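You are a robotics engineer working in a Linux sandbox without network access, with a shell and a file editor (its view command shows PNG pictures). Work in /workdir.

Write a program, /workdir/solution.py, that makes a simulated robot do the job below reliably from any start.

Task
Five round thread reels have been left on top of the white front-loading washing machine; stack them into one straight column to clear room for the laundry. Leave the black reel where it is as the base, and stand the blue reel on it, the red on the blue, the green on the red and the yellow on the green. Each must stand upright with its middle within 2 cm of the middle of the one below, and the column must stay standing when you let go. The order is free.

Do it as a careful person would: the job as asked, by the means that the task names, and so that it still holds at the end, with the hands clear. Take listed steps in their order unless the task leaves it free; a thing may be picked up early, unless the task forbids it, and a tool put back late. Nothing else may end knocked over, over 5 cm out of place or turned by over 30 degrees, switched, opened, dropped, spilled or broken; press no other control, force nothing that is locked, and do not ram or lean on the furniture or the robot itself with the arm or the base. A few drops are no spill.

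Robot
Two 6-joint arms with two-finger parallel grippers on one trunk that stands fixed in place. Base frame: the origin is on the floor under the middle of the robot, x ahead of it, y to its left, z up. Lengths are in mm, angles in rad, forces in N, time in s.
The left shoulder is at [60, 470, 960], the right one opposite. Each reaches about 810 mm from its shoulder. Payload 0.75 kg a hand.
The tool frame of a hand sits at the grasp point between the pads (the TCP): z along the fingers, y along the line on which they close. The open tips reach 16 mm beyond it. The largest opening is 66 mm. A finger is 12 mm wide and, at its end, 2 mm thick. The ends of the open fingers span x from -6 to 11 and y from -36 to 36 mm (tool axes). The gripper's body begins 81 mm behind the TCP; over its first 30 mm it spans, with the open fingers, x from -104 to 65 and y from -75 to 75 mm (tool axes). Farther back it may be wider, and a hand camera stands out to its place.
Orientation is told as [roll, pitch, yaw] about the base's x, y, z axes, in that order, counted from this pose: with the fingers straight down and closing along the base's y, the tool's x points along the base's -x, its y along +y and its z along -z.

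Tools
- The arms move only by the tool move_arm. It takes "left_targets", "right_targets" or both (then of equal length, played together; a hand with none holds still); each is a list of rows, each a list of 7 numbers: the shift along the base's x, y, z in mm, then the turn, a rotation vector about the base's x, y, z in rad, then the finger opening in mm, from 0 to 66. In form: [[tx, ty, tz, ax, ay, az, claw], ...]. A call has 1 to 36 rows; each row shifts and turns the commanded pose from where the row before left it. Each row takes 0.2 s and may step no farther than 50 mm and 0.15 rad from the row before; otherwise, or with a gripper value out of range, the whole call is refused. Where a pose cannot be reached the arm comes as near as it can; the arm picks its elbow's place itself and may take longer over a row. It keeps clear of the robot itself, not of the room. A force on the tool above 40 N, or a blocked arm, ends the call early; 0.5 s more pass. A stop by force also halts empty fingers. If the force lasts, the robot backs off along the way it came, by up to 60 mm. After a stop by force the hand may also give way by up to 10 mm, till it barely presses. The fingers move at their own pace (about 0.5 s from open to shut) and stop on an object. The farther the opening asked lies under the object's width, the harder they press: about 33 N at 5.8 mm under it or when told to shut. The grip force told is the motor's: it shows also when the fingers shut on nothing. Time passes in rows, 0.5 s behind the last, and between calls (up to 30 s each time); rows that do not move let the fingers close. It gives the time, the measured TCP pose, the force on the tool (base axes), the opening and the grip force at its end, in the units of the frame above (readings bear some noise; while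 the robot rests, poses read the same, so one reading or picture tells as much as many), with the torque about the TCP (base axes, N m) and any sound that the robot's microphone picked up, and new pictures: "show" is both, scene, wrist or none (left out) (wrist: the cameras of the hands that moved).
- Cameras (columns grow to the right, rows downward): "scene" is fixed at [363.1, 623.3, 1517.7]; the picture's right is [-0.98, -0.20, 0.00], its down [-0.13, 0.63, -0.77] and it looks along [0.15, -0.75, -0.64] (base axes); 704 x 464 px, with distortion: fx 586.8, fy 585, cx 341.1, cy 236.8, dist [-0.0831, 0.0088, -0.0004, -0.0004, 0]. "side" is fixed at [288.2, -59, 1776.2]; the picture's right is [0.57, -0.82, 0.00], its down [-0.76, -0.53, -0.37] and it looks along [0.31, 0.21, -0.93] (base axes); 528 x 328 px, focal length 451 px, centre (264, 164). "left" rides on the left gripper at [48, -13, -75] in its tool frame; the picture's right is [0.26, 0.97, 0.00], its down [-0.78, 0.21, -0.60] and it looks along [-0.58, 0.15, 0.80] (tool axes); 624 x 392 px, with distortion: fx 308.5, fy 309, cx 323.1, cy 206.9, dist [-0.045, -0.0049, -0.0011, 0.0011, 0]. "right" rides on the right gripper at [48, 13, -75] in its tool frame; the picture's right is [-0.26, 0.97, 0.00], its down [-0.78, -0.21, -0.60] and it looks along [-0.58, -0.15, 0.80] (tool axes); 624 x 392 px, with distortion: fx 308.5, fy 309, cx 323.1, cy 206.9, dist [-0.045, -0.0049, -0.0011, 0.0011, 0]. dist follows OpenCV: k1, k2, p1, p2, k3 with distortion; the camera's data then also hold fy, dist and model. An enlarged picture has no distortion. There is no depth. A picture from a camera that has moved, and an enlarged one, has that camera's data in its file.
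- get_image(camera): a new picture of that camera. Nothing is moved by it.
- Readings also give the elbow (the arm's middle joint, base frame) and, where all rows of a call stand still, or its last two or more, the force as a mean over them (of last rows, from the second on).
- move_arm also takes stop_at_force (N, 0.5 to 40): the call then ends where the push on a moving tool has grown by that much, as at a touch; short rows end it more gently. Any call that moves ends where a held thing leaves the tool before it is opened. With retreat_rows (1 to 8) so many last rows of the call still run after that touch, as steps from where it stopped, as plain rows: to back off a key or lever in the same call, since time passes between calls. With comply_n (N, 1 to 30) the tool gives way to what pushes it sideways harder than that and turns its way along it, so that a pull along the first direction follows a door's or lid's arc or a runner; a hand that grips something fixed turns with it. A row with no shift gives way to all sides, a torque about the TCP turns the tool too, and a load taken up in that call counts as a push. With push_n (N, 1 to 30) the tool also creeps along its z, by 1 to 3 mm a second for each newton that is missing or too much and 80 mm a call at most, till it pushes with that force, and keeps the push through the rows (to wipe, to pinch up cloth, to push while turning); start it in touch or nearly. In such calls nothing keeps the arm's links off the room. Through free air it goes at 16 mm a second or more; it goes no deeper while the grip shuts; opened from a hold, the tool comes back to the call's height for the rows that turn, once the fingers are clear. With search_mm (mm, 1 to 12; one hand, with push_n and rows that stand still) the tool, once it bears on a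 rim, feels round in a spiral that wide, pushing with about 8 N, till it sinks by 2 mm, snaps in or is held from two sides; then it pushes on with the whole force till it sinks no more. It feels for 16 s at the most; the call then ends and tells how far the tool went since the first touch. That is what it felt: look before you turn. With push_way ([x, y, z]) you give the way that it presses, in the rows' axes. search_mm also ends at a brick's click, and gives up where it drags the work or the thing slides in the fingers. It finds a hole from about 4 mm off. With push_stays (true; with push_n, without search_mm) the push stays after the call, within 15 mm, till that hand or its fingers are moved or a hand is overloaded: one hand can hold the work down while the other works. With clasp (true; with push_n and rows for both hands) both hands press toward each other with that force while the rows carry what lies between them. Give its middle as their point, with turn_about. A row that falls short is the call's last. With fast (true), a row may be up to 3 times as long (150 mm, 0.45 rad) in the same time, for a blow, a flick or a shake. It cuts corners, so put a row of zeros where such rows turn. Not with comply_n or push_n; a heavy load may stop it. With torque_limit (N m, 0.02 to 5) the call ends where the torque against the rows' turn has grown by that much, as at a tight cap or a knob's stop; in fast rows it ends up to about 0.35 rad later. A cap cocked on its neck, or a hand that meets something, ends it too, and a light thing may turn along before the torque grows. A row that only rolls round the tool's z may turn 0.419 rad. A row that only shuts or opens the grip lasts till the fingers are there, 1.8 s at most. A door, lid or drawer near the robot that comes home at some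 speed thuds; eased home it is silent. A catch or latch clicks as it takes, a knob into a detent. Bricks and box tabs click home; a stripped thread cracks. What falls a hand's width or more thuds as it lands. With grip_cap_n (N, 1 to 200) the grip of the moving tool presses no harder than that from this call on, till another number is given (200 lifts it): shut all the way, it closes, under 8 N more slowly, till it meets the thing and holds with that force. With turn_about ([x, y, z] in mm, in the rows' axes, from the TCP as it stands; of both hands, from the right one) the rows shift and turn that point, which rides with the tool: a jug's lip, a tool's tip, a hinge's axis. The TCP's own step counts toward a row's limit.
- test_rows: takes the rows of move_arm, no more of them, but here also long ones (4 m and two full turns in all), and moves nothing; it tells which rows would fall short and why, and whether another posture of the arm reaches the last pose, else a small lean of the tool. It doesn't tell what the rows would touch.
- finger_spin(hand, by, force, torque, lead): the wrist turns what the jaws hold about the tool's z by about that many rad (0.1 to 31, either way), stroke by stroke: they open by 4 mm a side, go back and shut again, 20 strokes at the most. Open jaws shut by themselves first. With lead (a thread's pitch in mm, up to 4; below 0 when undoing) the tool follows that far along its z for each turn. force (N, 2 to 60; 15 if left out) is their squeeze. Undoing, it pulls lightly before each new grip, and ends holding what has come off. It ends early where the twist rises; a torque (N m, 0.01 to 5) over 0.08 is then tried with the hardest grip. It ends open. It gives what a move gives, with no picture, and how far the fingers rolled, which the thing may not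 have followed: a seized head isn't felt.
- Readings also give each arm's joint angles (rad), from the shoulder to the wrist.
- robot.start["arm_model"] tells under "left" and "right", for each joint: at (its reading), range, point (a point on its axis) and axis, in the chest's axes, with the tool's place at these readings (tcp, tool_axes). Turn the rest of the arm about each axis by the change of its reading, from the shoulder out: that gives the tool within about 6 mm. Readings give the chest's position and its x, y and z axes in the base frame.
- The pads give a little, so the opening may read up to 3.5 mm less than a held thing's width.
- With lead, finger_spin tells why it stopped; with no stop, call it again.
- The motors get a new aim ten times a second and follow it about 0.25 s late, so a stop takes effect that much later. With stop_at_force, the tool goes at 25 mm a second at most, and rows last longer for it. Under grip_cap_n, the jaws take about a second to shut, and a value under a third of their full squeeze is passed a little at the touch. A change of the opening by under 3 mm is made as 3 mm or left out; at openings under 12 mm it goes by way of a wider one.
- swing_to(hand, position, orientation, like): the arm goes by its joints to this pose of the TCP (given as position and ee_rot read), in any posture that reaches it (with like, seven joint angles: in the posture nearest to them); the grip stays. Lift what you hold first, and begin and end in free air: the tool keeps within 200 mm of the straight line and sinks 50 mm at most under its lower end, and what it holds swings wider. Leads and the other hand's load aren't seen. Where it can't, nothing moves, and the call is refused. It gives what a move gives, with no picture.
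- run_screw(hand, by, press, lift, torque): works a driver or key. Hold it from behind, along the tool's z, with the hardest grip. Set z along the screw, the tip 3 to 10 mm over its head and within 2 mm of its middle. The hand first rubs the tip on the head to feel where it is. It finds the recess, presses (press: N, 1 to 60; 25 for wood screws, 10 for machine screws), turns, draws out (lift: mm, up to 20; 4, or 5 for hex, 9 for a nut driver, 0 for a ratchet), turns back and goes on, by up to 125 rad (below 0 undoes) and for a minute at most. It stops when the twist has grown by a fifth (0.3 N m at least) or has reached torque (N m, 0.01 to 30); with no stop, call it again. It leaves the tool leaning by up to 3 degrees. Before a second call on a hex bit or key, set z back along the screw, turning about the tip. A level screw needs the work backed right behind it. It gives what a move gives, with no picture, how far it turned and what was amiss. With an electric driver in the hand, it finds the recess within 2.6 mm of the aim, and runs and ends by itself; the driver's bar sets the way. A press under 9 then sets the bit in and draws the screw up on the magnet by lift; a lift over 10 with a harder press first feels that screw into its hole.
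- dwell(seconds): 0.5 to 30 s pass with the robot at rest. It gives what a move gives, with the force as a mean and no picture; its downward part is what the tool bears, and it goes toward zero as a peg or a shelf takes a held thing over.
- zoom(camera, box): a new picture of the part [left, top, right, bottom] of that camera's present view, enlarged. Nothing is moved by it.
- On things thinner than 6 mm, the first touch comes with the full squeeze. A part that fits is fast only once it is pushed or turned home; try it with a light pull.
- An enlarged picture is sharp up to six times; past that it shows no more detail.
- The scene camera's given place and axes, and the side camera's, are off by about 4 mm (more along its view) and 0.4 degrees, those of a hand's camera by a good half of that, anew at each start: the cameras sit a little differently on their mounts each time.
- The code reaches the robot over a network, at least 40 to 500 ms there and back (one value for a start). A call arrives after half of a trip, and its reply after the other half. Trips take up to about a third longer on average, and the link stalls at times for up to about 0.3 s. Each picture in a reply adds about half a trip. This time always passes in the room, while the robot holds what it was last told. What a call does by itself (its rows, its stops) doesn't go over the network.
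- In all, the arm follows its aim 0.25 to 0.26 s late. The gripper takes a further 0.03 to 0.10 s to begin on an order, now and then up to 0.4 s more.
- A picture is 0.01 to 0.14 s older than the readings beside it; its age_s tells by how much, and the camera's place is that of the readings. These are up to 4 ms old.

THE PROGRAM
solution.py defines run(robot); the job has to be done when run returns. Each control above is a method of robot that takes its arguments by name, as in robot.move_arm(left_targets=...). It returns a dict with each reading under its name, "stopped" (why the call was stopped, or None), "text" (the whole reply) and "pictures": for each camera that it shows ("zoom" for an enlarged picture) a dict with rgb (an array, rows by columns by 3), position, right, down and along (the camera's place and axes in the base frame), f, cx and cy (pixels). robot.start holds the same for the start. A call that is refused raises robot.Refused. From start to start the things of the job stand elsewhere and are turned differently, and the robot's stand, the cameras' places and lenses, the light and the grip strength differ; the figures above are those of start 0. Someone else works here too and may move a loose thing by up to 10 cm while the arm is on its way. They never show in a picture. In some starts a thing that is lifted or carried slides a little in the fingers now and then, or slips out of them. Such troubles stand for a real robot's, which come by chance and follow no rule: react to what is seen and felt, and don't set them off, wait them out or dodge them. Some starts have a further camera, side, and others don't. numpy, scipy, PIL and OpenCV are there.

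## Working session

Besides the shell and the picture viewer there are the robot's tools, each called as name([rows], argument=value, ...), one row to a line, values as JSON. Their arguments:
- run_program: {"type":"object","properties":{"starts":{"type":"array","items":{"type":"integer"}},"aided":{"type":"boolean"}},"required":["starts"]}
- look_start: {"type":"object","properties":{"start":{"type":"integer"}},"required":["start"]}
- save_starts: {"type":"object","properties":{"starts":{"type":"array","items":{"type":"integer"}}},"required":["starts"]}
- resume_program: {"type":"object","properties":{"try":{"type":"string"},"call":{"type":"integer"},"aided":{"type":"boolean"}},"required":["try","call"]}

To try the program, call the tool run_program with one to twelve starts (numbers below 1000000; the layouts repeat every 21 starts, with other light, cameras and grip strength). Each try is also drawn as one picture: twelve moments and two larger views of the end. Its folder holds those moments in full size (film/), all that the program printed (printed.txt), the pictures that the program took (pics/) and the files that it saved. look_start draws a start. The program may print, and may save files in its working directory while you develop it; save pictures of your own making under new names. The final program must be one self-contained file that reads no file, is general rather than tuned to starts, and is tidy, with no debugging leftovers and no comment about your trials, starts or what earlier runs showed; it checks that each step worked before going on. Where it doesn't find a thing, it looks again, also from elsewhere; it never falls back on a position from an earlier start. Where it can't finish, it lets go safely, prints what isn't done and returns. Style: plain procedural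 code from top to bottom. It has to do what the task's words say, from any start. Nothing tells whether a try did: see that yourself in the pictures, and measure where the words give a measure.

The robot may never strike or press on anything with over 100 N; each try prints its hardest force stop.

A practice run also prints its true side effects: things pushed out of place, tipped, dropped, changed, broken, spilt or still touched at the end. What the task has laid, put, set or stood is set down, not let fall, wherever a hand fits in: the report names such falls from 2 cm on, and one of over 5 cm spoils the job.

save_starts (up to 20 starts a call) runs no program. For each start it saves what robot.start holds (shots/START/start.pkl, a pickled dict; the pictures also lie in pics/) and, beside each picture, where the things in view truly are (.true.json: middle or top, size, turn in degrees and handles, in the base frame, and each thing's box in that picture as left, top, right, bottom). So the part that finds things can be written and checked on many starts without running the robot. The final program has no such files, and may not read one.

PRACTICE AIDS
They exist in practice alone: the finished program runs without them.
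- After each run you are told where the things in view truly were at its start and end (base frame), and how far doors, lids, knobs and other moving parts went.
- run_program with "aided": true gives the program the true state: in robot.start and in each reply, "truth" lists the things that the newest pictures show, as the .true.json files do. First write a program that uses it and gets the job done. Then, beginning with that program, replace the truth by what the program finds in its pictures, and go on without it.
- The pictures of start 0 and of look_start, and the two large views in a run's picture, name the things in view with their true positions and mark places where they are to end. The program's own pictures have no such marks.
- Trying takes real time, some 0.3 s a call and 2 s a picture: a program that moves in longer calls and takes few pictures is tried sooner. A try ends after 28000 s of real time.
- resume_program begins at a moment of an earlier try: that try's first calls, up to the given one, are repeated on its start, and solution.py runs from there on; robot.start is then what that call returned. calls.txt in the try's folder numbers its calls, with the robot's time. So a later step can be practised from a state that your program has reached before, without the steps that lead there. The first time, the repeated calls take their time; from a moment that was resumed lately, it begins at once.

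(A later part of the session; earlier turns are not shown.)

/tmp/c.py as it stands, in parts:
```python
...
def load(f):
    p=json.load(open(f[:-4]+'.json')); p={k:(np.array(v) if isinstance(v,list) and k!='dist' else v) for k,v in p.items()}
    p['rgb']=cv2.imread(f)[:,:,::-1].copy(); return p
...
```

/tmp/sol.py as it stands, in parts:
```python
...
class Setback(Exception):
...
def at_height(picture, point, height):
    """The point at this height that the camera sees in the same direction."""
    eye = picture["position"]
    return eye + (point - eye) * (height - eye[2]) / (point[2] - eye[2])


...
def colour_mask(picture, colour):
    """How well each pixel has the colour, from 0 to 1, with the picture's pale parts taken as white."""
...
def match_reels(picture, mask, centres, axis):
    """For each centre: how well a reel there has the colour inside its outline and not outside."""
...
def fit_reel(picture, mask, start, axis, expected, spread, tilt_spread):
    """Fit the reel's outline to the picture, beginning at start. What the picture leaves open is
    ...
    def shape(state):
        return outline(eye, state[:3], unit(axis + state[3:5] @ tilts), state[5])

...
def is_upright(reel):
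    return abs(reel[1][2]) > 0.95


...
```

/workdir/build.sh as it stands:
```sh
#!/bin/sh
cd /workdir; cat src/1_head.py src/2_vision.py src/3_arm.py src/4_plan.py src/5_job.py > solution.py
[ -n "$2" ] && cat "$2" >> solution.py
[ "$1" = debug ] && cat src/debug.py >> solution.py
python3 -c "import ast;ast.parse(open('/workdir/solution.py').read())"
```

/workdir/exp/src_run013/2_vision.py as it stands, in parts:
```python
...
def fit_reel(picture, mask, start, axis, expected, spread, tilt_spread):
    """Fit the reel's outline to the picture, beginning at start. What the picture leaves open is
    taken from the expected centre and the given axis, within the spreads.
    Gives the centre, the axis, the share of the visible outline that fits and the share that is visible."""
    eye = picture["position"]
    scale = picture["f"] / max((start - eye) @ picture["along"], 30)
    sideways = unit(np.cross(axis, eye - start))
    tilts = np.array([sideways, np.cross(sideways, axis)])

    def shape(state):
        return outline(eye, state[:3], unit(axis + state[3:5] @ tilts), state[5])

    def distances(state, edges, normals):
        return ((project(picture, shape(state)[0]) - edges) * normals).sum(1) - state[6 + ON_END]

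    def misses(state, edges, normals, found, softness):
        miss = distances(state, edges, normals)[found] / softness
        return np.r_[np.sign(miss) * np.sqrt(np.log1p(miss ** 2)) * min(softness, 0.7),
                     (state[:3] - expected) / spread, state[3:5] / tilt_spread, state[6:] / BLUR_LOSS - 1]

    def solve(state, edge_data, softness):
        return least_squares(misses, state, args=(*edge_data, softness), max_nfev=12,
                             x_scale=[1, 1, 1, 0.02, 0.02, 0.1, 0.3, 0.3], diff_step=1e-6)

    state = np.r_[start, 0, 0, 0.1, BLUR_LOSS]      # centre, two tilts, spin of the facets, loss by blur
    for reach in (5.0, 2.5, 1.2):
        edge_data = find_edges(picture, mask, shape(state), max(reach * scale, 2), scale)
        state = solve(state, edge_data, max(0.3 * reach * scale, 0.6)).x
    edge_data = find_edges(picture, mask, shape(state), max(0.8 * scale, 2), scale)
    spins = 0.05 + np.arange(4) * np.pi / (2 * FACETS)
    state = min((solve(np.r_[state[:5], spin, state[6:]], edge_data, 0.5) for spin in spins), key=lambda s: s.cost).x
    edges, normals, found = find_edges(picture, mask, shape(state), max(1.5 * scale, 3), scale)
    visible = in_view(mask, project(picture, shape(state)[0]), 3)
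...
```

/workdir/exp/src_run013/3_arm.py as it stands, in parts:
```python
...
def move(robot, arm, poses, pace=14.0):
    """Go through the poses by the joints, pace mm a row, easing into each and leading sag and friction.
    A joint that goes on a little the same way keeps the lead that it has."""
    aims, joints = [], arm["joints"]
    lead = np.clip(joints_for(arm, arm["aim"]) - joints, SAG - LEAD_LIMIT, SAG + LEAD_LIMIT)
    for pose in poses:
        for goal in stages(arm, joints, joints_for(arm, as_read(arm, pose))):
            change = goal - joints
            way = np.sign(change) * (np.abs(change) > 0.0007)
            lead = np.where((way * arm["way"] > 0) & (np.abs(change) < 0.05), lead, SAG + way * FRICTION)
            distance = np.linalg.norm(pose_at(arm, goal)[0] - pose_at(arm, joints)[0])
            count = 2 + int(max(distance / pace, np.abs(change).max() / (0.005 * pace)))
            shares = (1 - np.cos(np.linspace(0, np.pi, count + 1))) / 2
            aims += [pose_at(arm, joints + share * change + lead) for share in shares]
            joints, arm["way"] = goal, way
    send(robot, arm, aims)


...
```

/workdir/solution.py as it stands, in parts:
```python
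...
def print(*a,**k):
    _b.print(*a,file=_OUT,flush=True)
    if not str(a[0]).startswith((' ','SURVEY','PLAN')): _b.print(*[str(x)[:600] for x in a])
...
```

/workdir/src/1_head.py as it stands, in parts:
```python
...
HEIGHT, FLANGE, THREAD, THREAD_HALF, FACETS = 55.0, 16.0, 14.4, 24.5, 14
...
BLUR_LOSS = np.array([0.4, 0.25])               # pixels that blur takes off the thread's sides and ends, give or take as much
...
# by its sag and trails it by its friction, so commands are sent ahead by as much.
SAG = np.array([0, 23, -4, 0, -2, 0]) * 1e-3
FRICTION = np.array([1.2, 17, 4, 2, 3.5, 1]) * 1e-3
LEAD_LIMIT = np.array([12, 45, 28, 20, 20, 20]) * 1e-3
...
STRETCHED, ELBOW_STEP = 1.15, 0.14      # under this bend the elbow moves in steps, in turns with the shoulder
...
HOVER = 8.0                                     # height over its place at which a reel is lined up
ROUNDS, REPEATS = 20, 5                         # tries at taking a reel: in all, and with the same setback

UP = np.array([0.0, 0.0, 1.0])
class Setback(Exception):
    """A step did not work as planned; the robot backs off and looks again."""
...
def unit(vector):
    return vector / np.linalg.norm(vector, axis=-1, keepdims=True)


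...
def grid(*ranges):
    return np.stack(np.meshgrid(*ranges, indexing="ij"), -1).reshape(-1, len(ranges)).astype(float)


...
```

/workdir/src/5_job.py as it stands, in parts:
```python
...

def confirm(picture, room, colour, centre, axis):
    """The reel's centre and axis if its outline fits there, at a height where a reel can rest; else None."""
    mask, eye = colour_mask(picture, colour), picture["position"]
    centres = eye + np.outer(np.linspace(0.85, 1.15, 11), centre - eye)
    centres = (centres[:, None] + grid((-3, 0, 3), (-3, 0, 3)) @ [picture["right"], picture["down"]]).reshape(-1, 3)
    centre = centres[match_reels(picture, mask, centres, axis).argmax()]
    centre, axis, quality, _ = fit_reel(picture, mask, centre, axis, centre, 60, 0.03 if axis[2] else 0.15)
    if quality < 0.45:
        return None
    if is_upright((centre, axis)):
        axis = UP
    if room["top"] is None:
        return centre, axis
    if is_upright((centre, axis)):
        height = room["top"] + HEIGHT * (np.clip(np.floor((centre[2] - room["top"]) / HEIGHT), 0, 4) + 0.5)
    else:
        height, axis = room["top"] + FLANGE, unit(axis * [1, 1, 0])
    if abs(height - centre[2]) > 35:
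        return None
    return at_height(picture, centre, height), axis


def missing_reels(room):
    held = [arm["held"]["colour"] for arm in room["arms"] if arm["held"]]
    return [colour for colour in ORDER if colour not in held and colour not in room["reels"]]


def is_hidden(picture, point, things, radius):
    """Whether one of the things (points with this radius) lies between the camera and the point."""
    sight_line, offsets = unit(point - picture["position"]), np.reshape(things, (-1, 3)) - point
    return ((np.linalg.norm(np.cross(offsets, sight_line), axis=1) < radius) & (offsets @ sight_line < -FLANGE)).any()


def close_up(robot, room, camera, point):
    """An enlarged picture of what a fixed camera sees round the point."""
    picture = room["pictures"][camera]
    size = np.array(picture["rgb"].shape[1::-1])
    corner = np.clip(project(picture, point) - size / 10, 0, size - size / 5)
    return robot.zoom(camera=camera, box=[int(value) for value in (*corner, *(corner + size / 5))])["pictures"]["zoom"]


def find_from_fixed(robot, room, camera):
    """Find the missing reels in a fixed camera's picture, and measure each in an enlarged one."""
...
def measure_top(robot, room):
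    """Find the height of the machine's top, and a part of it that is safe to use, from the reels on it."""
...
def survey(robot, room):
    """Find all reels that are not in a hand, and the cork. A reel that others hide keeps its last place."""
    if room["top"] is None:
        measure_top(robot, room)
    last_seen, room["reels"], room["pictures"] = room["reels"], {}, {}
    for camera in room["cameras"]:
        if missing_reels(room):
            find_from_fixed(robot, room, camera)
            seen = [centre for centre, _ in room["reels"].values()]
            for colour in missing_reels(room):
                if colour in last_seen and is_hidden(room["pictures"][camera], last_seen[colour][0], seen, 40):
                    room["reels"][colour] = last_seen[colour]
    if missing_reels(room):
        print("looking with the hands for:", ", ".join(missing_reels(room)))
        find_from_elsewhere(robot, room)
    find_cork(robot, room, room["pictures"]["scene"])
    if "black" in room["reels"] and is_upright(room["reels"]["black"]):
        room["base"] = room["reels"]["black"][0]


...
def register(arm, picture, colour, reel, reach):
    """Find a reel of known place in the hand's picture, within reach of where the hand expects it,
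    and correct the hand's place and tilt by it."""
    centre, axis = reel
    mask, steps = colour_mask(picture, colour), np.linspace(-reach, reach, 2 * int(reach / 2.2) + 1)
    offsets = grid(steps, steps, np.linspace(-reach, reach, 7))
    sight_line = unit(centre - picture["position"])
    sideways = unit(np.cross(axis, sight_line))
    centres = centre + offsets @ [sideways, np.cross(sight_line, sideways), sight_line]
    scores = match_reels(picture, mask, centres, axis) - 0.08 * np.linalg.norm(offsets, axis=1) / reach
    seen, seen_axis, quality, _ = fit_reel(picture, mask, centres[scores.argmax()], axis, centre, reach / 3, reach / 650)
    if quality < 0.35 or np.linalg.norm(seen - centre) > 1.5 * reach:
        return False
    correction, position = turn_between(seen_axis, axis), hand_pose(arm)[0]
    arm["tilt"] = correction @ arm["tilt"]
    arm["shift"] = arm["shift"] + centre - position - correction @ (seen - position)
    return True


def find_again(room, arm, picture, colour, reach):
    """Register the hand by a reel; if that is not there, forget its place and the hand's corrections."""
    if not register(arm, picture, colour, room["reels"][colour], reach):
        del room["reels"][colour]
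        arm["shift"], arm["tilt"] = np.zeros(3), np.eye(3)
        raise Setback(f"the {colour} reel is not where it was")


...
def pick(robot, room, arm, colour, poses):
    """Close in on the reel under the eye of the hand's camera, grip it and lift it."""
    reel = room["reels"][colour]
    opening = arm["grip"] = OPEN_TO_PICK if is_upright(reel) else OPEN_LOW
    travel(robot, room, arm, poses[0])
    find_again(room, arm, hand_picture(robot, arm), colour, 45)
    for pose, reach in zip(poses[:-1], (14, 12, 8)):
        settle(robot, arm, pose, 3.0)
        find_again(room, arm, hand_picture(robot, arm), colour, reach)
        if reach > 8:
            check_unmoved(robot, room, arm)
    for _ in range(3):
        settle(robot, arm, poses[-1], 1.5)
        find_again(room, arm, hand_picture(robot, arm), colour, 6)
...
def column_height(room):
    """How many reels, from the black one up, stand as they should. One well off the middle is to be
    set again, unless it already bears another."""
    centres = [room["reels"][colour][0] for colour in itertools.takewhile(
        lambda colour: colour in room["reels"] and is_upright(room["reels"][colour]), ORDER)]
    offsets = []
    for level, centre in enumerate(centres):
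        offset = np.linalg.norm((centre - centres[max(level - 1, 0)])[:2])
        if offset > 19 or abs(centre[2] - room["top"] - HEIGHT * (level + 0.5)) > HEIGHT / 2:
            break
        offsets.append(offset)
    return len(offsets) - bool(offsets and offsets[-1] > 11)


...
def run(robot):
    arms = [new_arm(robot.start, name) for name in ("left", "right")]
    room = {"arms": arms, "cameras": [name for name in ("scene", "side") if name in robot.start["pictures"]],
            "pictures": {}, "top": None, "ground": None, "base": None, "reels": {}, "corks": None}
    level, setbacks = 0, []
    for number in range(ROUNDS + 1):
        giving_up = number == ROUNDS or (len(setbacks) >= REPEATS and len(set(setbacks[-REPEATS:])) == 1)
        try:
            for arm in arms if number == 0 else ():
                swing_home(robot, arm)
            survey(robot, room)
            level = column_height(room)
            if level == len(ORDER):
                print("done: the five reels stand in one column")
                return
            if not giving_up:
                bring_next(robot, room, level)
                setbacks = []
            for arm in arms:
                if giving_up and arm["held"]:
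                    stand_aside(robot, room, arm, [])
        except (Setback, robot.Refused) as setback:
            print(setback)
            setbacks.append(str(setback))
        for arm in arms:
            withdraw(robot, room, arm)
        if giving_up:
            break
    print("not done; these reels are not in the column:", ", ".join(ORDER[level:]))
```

```bash
cd /workdir && cp -r src exp/src_run014 && python3 - <<'E'
def sub(f,a,b):
    s=open(f).read(); assert s.count(a)==1,(f,a,s.count(a)); open(f,'w').write(s.replace(a,b))
H,V,A,P,J=['src/%s.py'%n for n in ('1_head','2_vision','3_arm','4_plan','5_job')]
sub(H,'SAG = np.array([0, 23, -4, 0, -2, 0]) * 1e-3','SAG = np.array([0, 23, -6, 0, -3, 0]) * 1e-3')
sub(H,'FRICTION = np.array([1.2, 17, 4, 2, 3.5, 1]) * 1e-3','FRICTION = np.array([1.2, 17, 4.5, 1, 2, 1]) * 1e-3')
sub(H,"ROUNDS, REPEATS = 20, 5                         # tries at taking a reel: in all, and with the same setback","ROUNDS, SETBACKS = 24, 8                        # tries at taking a reel: in all, and failed ones in a row")
sub(V,'''    tilts = np.array([sideways, np.cross(sideways, axis)])
''','''    tilts = np.array([sideways, np.cross(sideways, axis)])
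    loss = BLUR_LOSS * (0.1 if picture.get("enlarged") else 1)
''')
sub(V,'state[6:] / BLUR_LOSS - 1]','state[6:] / loss - 1]')
sub(V,"state = np.r_[start, 0, 0, 0.1, BLUR_LOSS]      # centre","state = np.r_[start, 0, 0, 0.1, loss]           # centre")
sub(A,'''    A joint that goes on a little the same way keeps the lead that it has."""''','''    A joint that goes on a little the same way keeps the lead that it has. Where a stretched arm moves
    just its shoulder or its elbow, the other bears a little against it, to keep the force reading low."""''')
sub(A,'''            lead = np.where((way * arm["way"] > 0) &''','''            if goal[2] < STRETCHED and way[1] * way[2] == 0:
                way[1:3] = way[1:3] - 0.4 * way[2:0:-1]
            lead = np.where((way * arm["way"] == 1) &''')
s=open(J).read()
i=s.index('def confirm('); j=s.index('def missing_reels(')
s=s[:i]+'''def stands_on(centre, below, within):
    offset = centre - below - HEIGHT * UP
    return np.hypot(*offset[:2]) < within and abs(offset[2]) < HEIGHT / 2


def bears_another(room, centre):
    return any(stands_on(other, centre, 2 * FLANGE) for other, _ in room["reels"].values())


def resting_place(picture, room, colour, centre):
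    """Where on its line of sight an upright reel stands. If it is not seen where it last was,
    its size tells whether it is on the top or on another reel."""
    last = room["last"].get(colour)
    if last and is_upright(last) and np.linalg.norm(at_height(picture, centre, last[0][2]) - last[0]) < 20:
        return at_height(picture, centre, last[0][2]) if picture.get("enlarged") == "scene" else last[0]
    places = [at_height(picture, centre, room["top"] + HEIGHT / 2)]
    for below, _ in filter(is_upright, room["reels"].values()):
        place = at_height(picture, centre, below[2] + HEIGHT)
        places += [place] * stands_on(place, below, 1.5 * FLANGE)
    return min(places, key=lambda place: abs(place[2] - centre[2]))


def confirm(picture, room, colour, centre, axis):
    """The reel's centre and axis if its outline fits there, at a place where a reel can rest; else None."""
    mask, eye = colour_mask(picture, colour), picture["position"]
    centres = eye + np.outer(np.linspace(0.85, 1.15, 11), centre - eye)
    centres = (centres[:, None] + grid((-3, 0, 3), (-3, 0, 3)) @ [picture["right"], picture["down"]]).reshape(-1, 3)
    centre = centres[match_reels(picture, mask, centres, axis).argmax()]
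    centre, axis, quality, _ = fit_reel(picture, mask, centre, axis, centre, 60, 0.03 if axis[2] else 0.15)
    if quality < 0.45:
        return None
    if room["top"] is None:
        return centre, axis
    if is_upright((centre, axis)):
        place, axis = resting_place(picture, room, colour, centre), UP
    else:
        place, axis = at_height(picture, centre, room["top"] + FLANGE), unit(axis * [1, 1, 0])
    return (place, axis) if np.linalg.norm(place - centre) < 30 + 0.035 * np.linalg.norm(centre - eye) else None


'''+s[j:]
open(J,'w').write(s)
sub(J,'''    return robot.zoom(camera=camera, box=[int(value) for value in (*corner, *(corner + size / 5))])["pictures"]["zoom"]
''','''    reply = robot.zoom(camera=camera, box=[int(value) for value in (*corner, *(corner + size / 5))])
    return dict(reply["pictures"]["zoom"], enlarged=camera)
''')
i=open(J).read()
sub(J,'''    """Find all reels that are not in a hand, and the cork. A reel that others hide keeps its last place."""
    if room["top"] is None:
        measure_top(robot, room)
    last_seen, room["reels"], room["pictures"] = room["reels"], {}, {}
    for camera in room["cameras"]:
        if missing_reels(room):
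            find_from_fixed(robot, room, camera)
            seen = [centre for centre, _ in room["reels"].values()]
            for colour in missing_reels(room):
                if colour in last_seen and is_hidden(room["pictures"][camera], last_seen[colour][0], seen, 40):
                    room["reels"][colour] = last_seen[colour]
''','''    """Find all reels that are not in a hand, and the cork. A reel that is not seen keeps its last place
    if others hide that, or if one still stands on it."""
    if room["top"] is None:
        measure_top(robot, room)
    room["last"], room["reels"], room["pictures"] = room["reels"], {}, {}
    for camera in room["cameras"]:
        if missing_reels(room):
            find_from_fixed(robot, room, camera)
            seen = [centre for centre, _ in room["reels"].values()]
            for colour in filter(room["last"].get, reversed(missing_reels(room))):
                centre = room["last"][colour][0]
                if bears_another(room, centre) or is_hidden(room["pictures"][camera], centre, seen, 40):
                    room["reels"][colour] = room["last"][colour]
''')
sub(J,'np.linalg.norm(seen - centre) > 1.5 * reach:','np.linalg.norm(seen - centre) > reach + 4:')
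sub(J,'''    reel = room["reels"][colour]
    opening = arm["grip"] =''','''    reel = room["reels"][colour]
    if bears_another(room, reel[0]):
        raise Setback(f"the {colour} reel cannot be taken, as another stands on it")
    opening = arm["grip"] =''')
sub(J,'offsets[-1] > 11)','offsets[-1] > 13)')
sub(J,'''"base": None, "reels": {}, "corks": None}
    level, setbacks = 0, []
    for number in range(ROUNDS + 1):
        giving_up = number == ROUNDS or (len(setbacks) >= REPEATS and len(set(setbacks[-REPEATS:])) == 1)
''','''"base": None, "reels": {}, "last": {}, "corks": None}
    level, setbacks = 0, 0
    for number in range(ROUNDS + 1):
        giving_up = number == ROUNDS or setbacks == SETBACKS
''')
sub(J,"                setbacks = []\n","                setbacks = 0\n")
sub(J,"            setbacks.append(str(setback))\n","            setbacks += 1\n")
E
grep -n "def survey" -A26 src/5_job.py
```

```text
132:def survey(robot, room):
133-    """Find all reels that are not in a hand, and the cork. A reel that is not seen keeps its last place
134-    if others hide that, or if one still stands on it."""
135-    if room["top"] is None:
136-        measure_top(robot, room)
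137-    room["last"], room["reels"], room["pictures"] = room["reels"], {}, {}
138-    for camera in room["cameras"]:
139-        if missing_reels(room):
140-            find_from_fixed(robot, room, camera)
141-            seen = [centre for centre, _ in room["reels"].values()]
142-            for colour in filter(room["last"].get, reversed(missing_reels(room))):
143-                centre = room["last"][colour][0]
144-                if bears_another(room, centre) or is_hidden(room["pictures"][camera], centre, seen, 40):
145-                    room["reels"][colour] = room["last"][colour]
146-    if missing_reels(room):
147-        print("looking with the hands for:", ", ".join(missing_reels(room)))
148-        find_from_elsewhere(robot, room)
149-    find_cork(robot, room, room["pictures"]["scene"])
150-    if "black" in room["reels"] and is_upright(room["reels"]["black"]):
151-        room["base"] = room["reels"]["black"][0]
152-
153-
154-def find_cork(robot, room, scene):
155-    """Note where the cork stands; where only another camera shows it, it gets a wider margin."""
156-    others = [room["reels"]["yellow"][0]] if "yellow" in room["reels"] else []
157-    cork = cork_in(scene, room["top"], others)
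158-    if cork is not None:
```

```bash
cd /workdir && python3 - <<'E'
def sub(f,a,b):
    s=open(f).read(); assert s.count(a)==1,(f,a,s.count(a)); open(f,'w').write(s.replace(a,b))
J='src/5_job.py'
sub(J,'''    room["last"], room["reels"], room["pictures"] = room["reels"], {}, {}
''','''    room["last"] = {colour: reel for colour, reel in room["reels"].items() if colour != room["lost"]}
    room["reels"], room["pictures"], room["lost"] = {}, {}, None
''')
sub(J,'''if that is not there, forget its place and the hand's corrections."""''','''if that is not there, doubt its place and forget the hand's corrections."""''')
sub(J,'''        del room["reels"][colour]
        arm["shift"], arm["tilt"] = np.zeros(3), np.eye(3)
''','''        room["lost"], arm["shift"], arm["tilt"] = colour, np.zeros(3), np.eye(3)
''')
sub(J,'''            "pictures": {}, "top": None, "ground": None, "base": None, "reels": {}, "last": {}, "corks": None}''',
'''            "pictures": {}, "top": None, "ground": None, "base": None, "corks": None,
            "reels": {}, "last": {}, "lost": None}''')
E
./build.sh && python3 -m pyflakes solution.py 2>/dev/null; cp solution.py /tmp/sol.py; cat > /tmp/t6.py <<'E'
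import pickle
exec(open('/tmp/c.py').read().split("if __name__")[0])
run='runs/014_start26'
class R:
    def __init__(s,files): s.f=files
    def get_image(s,camera): return {'pictures':{camera:load(s.f[0])}}
    def zoom(s,camera,box):
        sc=load(s.f[0]); mid=np.array([box[0]+box[2],box[1]+box[3]])/2
        def off(f):
            p=load(f); size=np.array(p['rgb'].shape[1::-1]); return np.linalg.norm(np.array([sc['cx'],sc['cy']])+(size/2-[p['cx'],p['cy']])*sc['f']/p['f']-mid)
        return {'pictures':{'zoom':load(min(s.f[1:],key=off))}}
fs=sorted(glob.glob(run+'/pics/*.png')); k=[i for i,f in enumerate(fs) if f.endswith('233_scene.png')]
print([f[-13:] for f in fs if 228<int(f.split('/')[-1][:3])<243])
files=[f for f in fs if 233<=int(f.split('/')[-1][:3])<=241 and ('zoom' in f or 'scene' in f)]
for top in (866.5,850):
    room={'arms':[],'cameras':['scene'],'pictures':{},'top':top,'reels':{},'last':{},'lost':None,'corks':[],'base':None}
    find_from_fixed(R(files),room,'scene'); print({c:r[0] for c,r in room['reels'].items()},column_height(room))
E
python3 /tmp/t6.py; ./build.sh debug
```

```text
['233_scene.png', '/234_zoom.png', '/235_zoom.png', '/236_zoom.png', '/237_zoom.png', '/238_zoom.png', '/239_zoom.png', '/240_zoom.png', '/241_zoom.png']
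Traceback (most recent call last):
  File "/tmp/t6.py", line 17, in <module>
    find_from_fixed(R(files),room,'scene'); print({c:r[0] for c,r in room['reels'].items()},column_height(room))
    ~~~~~~~~~~~~~~~^^^^^^^^^^^^^^^^^^^^^^^
  File "<string>", line 823, in find_from_fixed
  File "<string>", line 792, in confirm
  File "<string>", line 776, in resting_place
TypeError: can't multiply sequence by non-int of type 'numpy.bool'
```

```bash
cd /workdir && python3 - <<'E'
J='src/5_job.py'; s=open(J).read()
s=s.replace('''        places += [place] * stands_on(place, below, 1.5 * FLANGE)
''','''        if stands_on(place, below, 1.5 * FLANGE):
            places.append(place)
''')
open(J,'w').write(s)
E
./build.sh && cp solution.py /tmp/sol.py && cat >> /tmp/t6.py <<'E'
survey(R(files),room); print({c:r[0] for c,r in room['reels'].items()},column_height(room))
room['top']=None; room['reels']={}; room['last']={}
files=[f for f in fs if 3<=int(f.split('/')[-1][:3])<=8]
survey(R(files),room); print(room['top'],{c:r[0] for c,r in room['reels'].items()},column_height(room))
E
python3 /tmp/t6.py; ./build.sh debug
```

```text
['233_scene.png', '/234_zoom.png', '/235_zoom.png', '/236_zoom.png', '/237_zoom.png', '/238_zoom.png', '/239_zoom.png', '/240_zoom.png', '/241_zoom.png']
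{'black': array([526.7, -95.2, 894. ]), 'blue': array([524.1, -93.9, 949. ]), 'red': array([ 524.1,  -92.9, 1004. ]), 'green': array([ 522.8,  -95.4, 1059. ])} 4
{'black': array([ 533.5, -109.1,  877.5]), 'blue': array([ 531.3, -108.6,  932.5]), 'red': array([ 531.6, -108.3,  987.5]), 'green': array([ 530.7, -111.7, 1042.5])} 4
looking with the hands for: yellow
{'black': array([ 533.5, -109.1,  877.5]), 'blue': array([ 531.3, -108.6,  932.5]), 'red': array([ 531.6, -108.3,  987.5]), 'green': array([ 530.7, -111.7, 1042.5])} 4
855.7401717555806 {'black': array([ 531.2, -104.3,  883.2]), 'blue': array([473.7,  40.9, 883.2]), 'red': array([ 478.7, -165.1,  883.2]), 'green': array([599.3,  11.7, 883.2]), 'yellow': array([ 597.3, -197.2,  883.2])} 1
```

```bash
cd /workdir && cat build.sh && cat src/1_head.py src/2_vision.py
```

```text
#!/bin/sh
cd /workdir; cat src/1_head.py src/2_vision.py src/3_arm.py src/4_plan.py src/5_job.py > solution.py
[ -n "$2" ] && cat "$2" >> solution.py
[ "$1" = debug ] && cat src/debug.py >> solution.py
python3 -c "import ast;ast.parse(open('/workdir/solution.py').read())"
"""Stack five thread reels into one column: black (left in place), blue, red, green, yellow.

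The fixed camera finds the reels. The hand's camera guides each grasp, and measures the held
reel against the one below while it is set down. Lengths are in mm, angles in rad.
"""
import itertools

import cv2
import numpy as np
from numpy.lib.stride_tricks import sliding_window_view
from scipy.optimize import least_squares
from scipy.spatial import Delaunay
from scipy.spatial.transform import Rotation

ORDER = ("black", "blue", "red", "green", "yellow")
HUES = {"blue": (222, 20), "red": (358, 15), "green": (118, 30), "yellow": (46, 10), "cork": (30, 7)}

# A reel is a faceted roll of thread between two white flanges.
HEIGHT, FLANGE, THREAD, THREAD_HALF, FACETS = 55.0, 16.0, 14.4, 24.5, 14
CORK_RADIUS, CORK_HEIGHT = 14.0, 30.0
OUTLINE_POINTS = 24                             # on each side and each end of a reel's thread
ON_END = np.arange(4 * OUTLINE_POINTS) // OUTLINE_POINTS % 2
BLUR_LOSS = np.array([0.4, 0.25])               # pixels that blur takes off the thread's sides and ends, give or take as much

# The space in front of the robot in which things are sought.
SPACE_X, SPACE_Y, SPACE_Z = (300, 900), (-480, 480), (700, 1050)

# Joints: waist, shoulder, elbow, forearm roll, wrist bend, wrist spin. A joint rests off its command
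# by its sag and trails it by its friction, so commands are sent ahead by as much.
SAG = np.array([0, 23, -6, 0, -3, 0]) * 1e-3
FRICTION = np.array([1.2, 17, 4.5, 1, 2, 1]) * 1e-3
LEAD_LIMIT = np.array([12, 45, 28, 20, 20, 20]) * 1e-3
JOINTS_LOW = np.array([-2.9, 0.19, 0.22, -3.0, 0.16, -3.0])     # clear of the stops and of a straight elbow or wrist
JOINTS_HIGH = np.array([2.9, 3.0, 2.6, 3.0, 2.15, 3.0])
STRETCHED, ELBOW_STEP = 1.15, 0.14      # under this bend the elbow moves in steps, in turns with the shoulder

PITCHES = np.radians(np.arange(20, 56, 5))      # slants of the fingers below the level
SWINGS = np.radians(np.arange(-60, 61, 10))     # turns of the fingers off the arm's direction
LEANS = np.radians(np.arange(21))               # of a reel that is held at the end of the arm's reach
MOST_LEAN, LEAST_BEND = np.radians(9), 0.38     # of a reel that is set down, and of the elbow then
ROOMY = 24.0                                    # a clearance that needs no more
OPEN_WIDE, OPEN_TO_PICK, OPEN_LOW = 66.0, 58.0, 46.0     # the last for a lying reel, close over the top
RETREAT = (80.0, 48.0)                          # up and back, to get the fingers clear of a reel
HAND_CAMERA = np.array([48.0, 0.0, -75.0])      # its place in the tool frame, seen from the side
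HOVER = 8.0                                     # height over its place at which a reel is lined up
ROUNDS, SETBACKS = 24, 8                        # tries at taking a reel: in all, and failed ones in a row

UP = np.array([0.0, 0.0, 1.0])


class Setback(Exception):
    """A step did not work as planned; the robot backs off and looks again."""


# ---------------------------------------------------------------- geometry

def unit(vector):
    return vector / np.linalg.norm(vector, axis=-1, keepdims=True)


def heading(angle):
    return np.array([np.cos(angle), np.sin(angle), 0.0])


def rotation(vector):
    return Rotation.from_rotvec(vector).as_matrix()


def turn_between(start, end):
    """The smallest rotation that takes one unit vector to another."""
    normal = np.cross(start, end)
    sine = np.linalg.norm(normal)
    return rotation(normal * np.arctan2(sine, start @ end) / max(sine, 1e-9))


def grid(*ranges):
    return np.stack(np.meshgrid(*ranges, indexing="ij"), -1).reshape(-1, len(ranges)).astype(float)


def ramp(value, zero, one):
    return np.clip((value - zero) / (one - zero), 0, 1)


# ---------------------------------------------------------------- pictures

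def project(picture, points):
    """The pixels (column, row) of points in the base frame."""
    offset = points - picture["position"]
    depth = np.maximum(offset @ picture["along"], 1.0)
    x, y = offset @ picture["right"] / depth, offset @ picture["down"] / depth
    if picture.get("dist") is not None:
        k1, k2, p1, p2, k3 = picture["dist"][:5]
        r2 = np.minimum(x * x + y * y, 2.0)
        radial = 1 + r2 * (k1 + r2 * (k2 + r2 * k3))
        x, y = (x * radial + 2 * p1 * x * y + p2 * (r2 + 2 * x * x),
                y * radial + 2 * p2 * x * y + p1 * (r2 + 2 * y * y))
    focal_y = picture.get("fy") or picture["f"]
    return np.stack([picture["cx"] + picture["f"] * x, picture["cy"] + focal_y * y], -1) - 0.5


def at_height(picture, point, height):
    """The point at this height that the camera sees in the same direction."""
    eye = picture["position"]
    return eye + (point - eye) * (height - eye[2]) / (point[2] - eye[2])


def in_view(image, pixels, margin=0):
    return ((pixels >= margin) & (pixels <= np.array(image.shape[1::-1]) - 1 - margin)).all(-1)


def look_up(image, pixels):
    """The image's values at the nearest pixels."""
    index = np.clip(pixels + 0.5, 0, np.array(image.shape[1::-1]) - 1).astype(int)
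    return image[index[..., 1], index[..., 0]]


def colour_mask(picture, colour):
    """How well each pixel has the colour, from 0 to 1, with the picture's pale parts taken as white."""
    smooth = np.exp(cv2.GaussianBlur(np.log(picture["rgb"].astype(np.float32) + 8), (0, 0), 0.7)) - 8
    pixels = smooth[::3, ::3].reshape(-1, 3)
    white = np.maximum(np.median(pixels[pixels.min(1) >= np.percentile(pixels.min(1), 80)], axis=0), 60)
    hue, saturation, brightness = cv2.split(cv2.cvtColor(np.maximum(smooth, 0) / white, cv2.COLOR_RGB2HSV))
    if colour == "black":
        return ramp(brightness, 0.42, 0.28) * ramp(saturation * brightness, 0.14, 0.08)
    if colour == "white":
        return ramp(brightness, 0.3, 0.45) * ramp(saturation, 0.35, 0.25)
    middle, width = HUES[colour]
    off = np.abs((hue - middle + 180) % 360 - 180)
    return (ramp(off, width + 8, width) * ramp(saturation, 0.22, 0.4)
            * ramp(saturation * brightness, 0.03, 0.07))


def reel_points(eye, centres, axis, places, overhang=0.0):
    """Points given as (toward the eye, sideways, along the axis), for reels at these centres.
    With an overhang, they crowd into the part of the thread that the nearer flange does not hide."""
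    sideways = unit(np.cross(axis, eye - centres))
    toward = np.cross(sideways, axis)
    slope = ((eye - centres) @ axis) / ((eye - centres) * toward).sum(-1)
    hidden = np.clip(overhang * slope[..., None], -30, 30)
    heights = places[:, 2] * (1 - np.abs(hidden) / (2 * THREAD_HALF)) - hidden / 2
    return (centres[..., None, :] + places[:, :1] * toward[..., None, :]
            + places[:, 1:2] * sideways[..., None, :] + heights[..., None] * axis)


def match_reels(picture, mask, centres, axis):
    """For each centre: how well a reel there has the colour inside its outline and not outside."""
    eye, arc = picture["position"], np.linspace(-0.9, 0.9, 5)
    inside = np.array([THREAD * heading(a) + h * UP for a in arc for h in np.linspace(-21, 21, 7)])
    outside = np.array([[0, side * 18, h] for side in (-1, 1) for h in np.linspace(-21, 21, 7)]
                       + [FLANGE * heading(a) + h * UP for a in arc for h in (-27, 27)])
    scores = np.zeros(len(centres))
    pixels = project(picture, reel_points(eye, centres, axis, inside[[14, 17, 20]], 3.0))
    likely = np.flatnonzero((look_up(mask, pixels) * in_view(mask, pixels)).max(1) > 0.5)
    for places, overhang, sign in ((inside, 3.0, 1), (outside, 0.0, -1)):
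        pixels = project(picture, reel_points(eye, centres[likely], axis, places, overhang))
        seen = in_view(mask, pixels)
        scores[likely] += sign * (look_up(mask, pixels) * seen).sum(1) / (seen.sum(1) + 1)
        likely = likely[scores[likely] > 0.3]
    return scores


def outline(eye, centre, axis, spin):
    """Points on the visible edge of a reel's thread, each with a neighbour along that edge
    and one outside of it. spin is the angle from the eye's direction to a corner of the facets."""
    count, facet = OUTLINE_POINTS, 2 * np.pi / FACETS
    height = (eye - centre) @ axis
    distance = np.linalg.norm(eye - centre - height * axis)
    corners = spin + facet * np.arange(FACETS)
    bearings = np.sin(corners) / (distance - THREAD * np.cos(corners))
    along, arc = np.linspace(-22, 22, count), np.linspace(-1.1, 1.1, count)
    flats = np.cos(facet / 2) / np.cos((arc - spin) % facet - facet / 2)
    points, tangents, outward = [], [], []
    for sign in (-1, 1):
        corner = corners[np.argmax(sign * bearings)]
        points.append(np.outer(along, UP) + THREAD * heading(corner))
        tangents.append(np.tile(UP, (count, 1)))
        outward.append(np.tile([0, sign, 0], (count, 1)))
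        radius = flats * (FLANGE if sign * height > THREAD_HALF else THREAD)
        points.append(np.c_[radius * np.cos(arc), radius * np.sin(arc), np.full(count, sign * THREAD_HALF)])
        tangents.append(np.c_[-np.sin(arc), np.cos(arc), np.zeros(count)])
        outward.append(np.tile(sign * UP, (count, 1)))
    points = np.vstack(points)
    places = np.vstack([points, points + 0.3 * np.vstack(tangents), points + 0.3 * np.vstack(outward)])
    overhang = np.tile(np.repeat([7.0, 0.0], count), 6) * (abs(height) > THREAD_HALF)
    return reel_points(eye, centre, axis, places, overhang).reshape(3, -1, 3)


def find_edges(picture, mask, shape, reach, scale):
    """Where the thread ends, within reach pixels across the outline: pixels, normals, which were found.
    That is the first sharp step outward. Thread in shade is merely dark, and its sides have a pale sheen."""
    pixels, ahead, outside = project(picture, shape)
    normals = unit((ahead - pixels)[:, ::-1] * [1, -1])
    normals *= np.sign((normals * (outside - pixels)).sum(1, keepdims=True))
    sheen = int(5 * scale)
    steps = np.arange(-np.ceil(reach) - 4 - sheen / 2, np.ceil(reach) + 4.1, 0.5)
    probes = (pixels[:, None] + steps[:, None] * normals[:, None]).astype(np.float32)
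    colours, coloured = (cv2.remap(image.astype(np.float32), probes, None, cv2.INTER_LINEAR,
                                   borderMode=cv2.BORDER_REPLICATE) for image in (picture["rgb"], mask))
    grey = colours.min(2)
    level = np.median(grey[coloured > 0.5]) if (coloured > 0.5).any() else 0
    thread = sliding_window_view(((coloured > 0.3) | (grey < 1.4 * level + 24))[:, :-12], sheen + 5, axis=1)
    by_thread = np.where(ON_END[:, None], thread[:, :, -5:].any(2), thread.any(2))
    step, slope = (np.linalg.norm(colours[:, span:] - colours[:, :-span], axis=2)[:, sheen:] for span in (4, 16))
    before, peak, after = step[:, 5:-7], step[:, 6:-6], step[:, 7:-5]
    sharp = by_thread & (peak == sliding_window_view(step[:, 3:-3], 7, axis=1).max(2)) & (peak > 0.33 * slope)
    sharp &= peak > np.maximum(18, 0.3 * (peak * sharp).max(1, keepdims=True))
    nudge = np.clip(0.25 * (before - after) / np.minimum(before - 2 * peak + after, -1e-6), -0.5, 0.5)
    first = sharp.argmax(1)
    edges = pixels + (steps[first + 8 + sheen] + nudge[np.arange(len(pixels)), first])[:, None] * normals
    has_colour = (coloured > 0.5).any(1).mean() > 0.1
    return edges, normals, in_view(mask, edges, 3) & sharp.any(1) & has_colour


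def fit_reel(picture, mask, start, axis, expected, spread, tilt_spread):
    """Fit the reel's outline to the picture, beginning at start. What the picture leaves open is
    taken from the expected centre and the given axis, within the spreads.
    Gives the centre, the axis, the share of the visible outline that fits and the share that is visible."""
    eye = picture["position"]
    scale = picture["f"] / max((start - eye) @ picture["along"], 30)
    sideways = unit(np.cross(axis, eye - start))
    tilts = np.array([sideways, np.cross(sideways, axis)])
    loss = BLUR_LOSS * (0.1 if picture.get("enlarged") else 1)

    def shape(state):
        return outline(eye, state[:3], unit(axis + state[3:5] @ tilts), state[5])

    def distances(state, edges, normals):
        return ((project(picture, shape(state)[0]) - edges) * normals).sum(1) - state[6 + ON_END]

    def misses(state, edges, normals, found, softness):
        miss = distances(state, edges, normals)[found] / softness
        return np.r_[np.sign(miss) * np.sqrt(np.log1p(miss ** 2)) * min(softness, 0.7),
                     (state[:3] - expected) / spread, state[3:5] / tilt_spread, state[6:] / loss - 1]

    def solve(state, edge_data, softness):
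        return least_squares(misses, state, args=(*edge_data, softness), max_nfev=12,
                             x_scale=[1, 1, 1, 0.02, 0.02, 0.1, 0.3, 0.3], diff_step=1e-6)

    state = np.r_[start, 0, 0, 0.1, loss]           # centre, two tilts, spin of the facets, loss by blur
    for reach in (5.0, 2.5, 1.2):
        edge_data = find_edges(picture, mask, shape(state), max(reach * scale, 2), scale)
        state = solve(state, edge_data, max(0.3 * reach * scale, 0.6)).x
    edge_data = find_edges(picture, mask, shape(state), max(0.8 * scale, 2), scale)
    spins = 0.05 + np.arange(4) * np.pi / (2 * FACETS)
    state = min((solve(np.r_[state[:5], spin, state[6:]], edge_data, 0.5) for spin in spins), key=lambda s: s.cost).x
    edges, normals, found = find_edges(picture, mask, shape(state), max(1.5 * scale, 3), scale)
    visible = in_view(mask, project(picture, shape(state)[0]), 3)
    fits = found & (np.abs(distances(state, edges, normals)) < max(0.3 * scale, 0.7))
    return state[:3], unit(axis + state[3:5] @ tilts), fits.sum() / max(visible.sum(), 16), visible.mean()


def reel_candidates(picture, colour, heights, axes, step):
    """The few places, at these heights and with these axes, that look most like the reel."""
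    mask = colour_mask(picture, colour)
    centres = grid(np.arange(*SPACE_X, step), np.arange(*SPACE_Y, step), heights)
    pixels = project(picture, centres)
    near = cv2.dilate(mask, np.ones((21, 21), np.uint8))
    centres = centres[in_view(mask, pixels) & (look_up(near, pixels) > 0.5)]
    if not len(centres):
        return []
    pixels = project(picture, centres)
    scores = np.array([match_reels(picture, mask, centres, axis) for axis in axes])
    candidates = []
    while scores.max() > 0.4 and len(candidates) < 3:
        which, best = np.unravel_index(scores.argmax(), scores.shape)
        candidates.append((scores[which, best], centres[best], axes[which]))
        size = picture["f"] * HEIGHT / np.linalg.norm(centres[best] - picture["position"])
        scores[:, np.linalg.norm(pixels - pixels[best], axis=1) < 0.6 * size] = 0
    return candidates


def cork_in(picture, top, others):
    """The middle of the cork that stands on the white top, or None. others: middles of things that are not it."""
    mask, white = colour_mask(picture, "cork"), colour_mask(picture, "white")
    centres = grid(np.arange(*SPACE_X, 3), np.arange(*SPACE_Y, 3), [top + CORK_HEIGHT / 2])
    pixels = project(picture, centres)
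    centres = centres[in_view(mask, pixels) & (look_up(mask, pixels) > 0.5)]
    for other in others:
        sight_line = unit(other - picture["position"])
        centres = centres[np.linalg.norm(np.cross(centres - other, sight_line), axis=1) > 36]
    ring = np.array([np.cos(a) * picture["right"] + np.sin(a) * picture["down"]
                     for a in np.linspace(0, 2 * np.pi, 12, endpoint=False)])
    inner, outer = (project(picture, centres[:, None] + radius * ring) for radius in (7, 22))
    scores = look_up(mask, inner).mean(1) - look_up(mask, outer).mean(1)
    scores *= look_up(white, outer).mean(1) > 0.45
    return centres[scores.argmax()] if len(scores) and scores.max() > 0.8 else None
```

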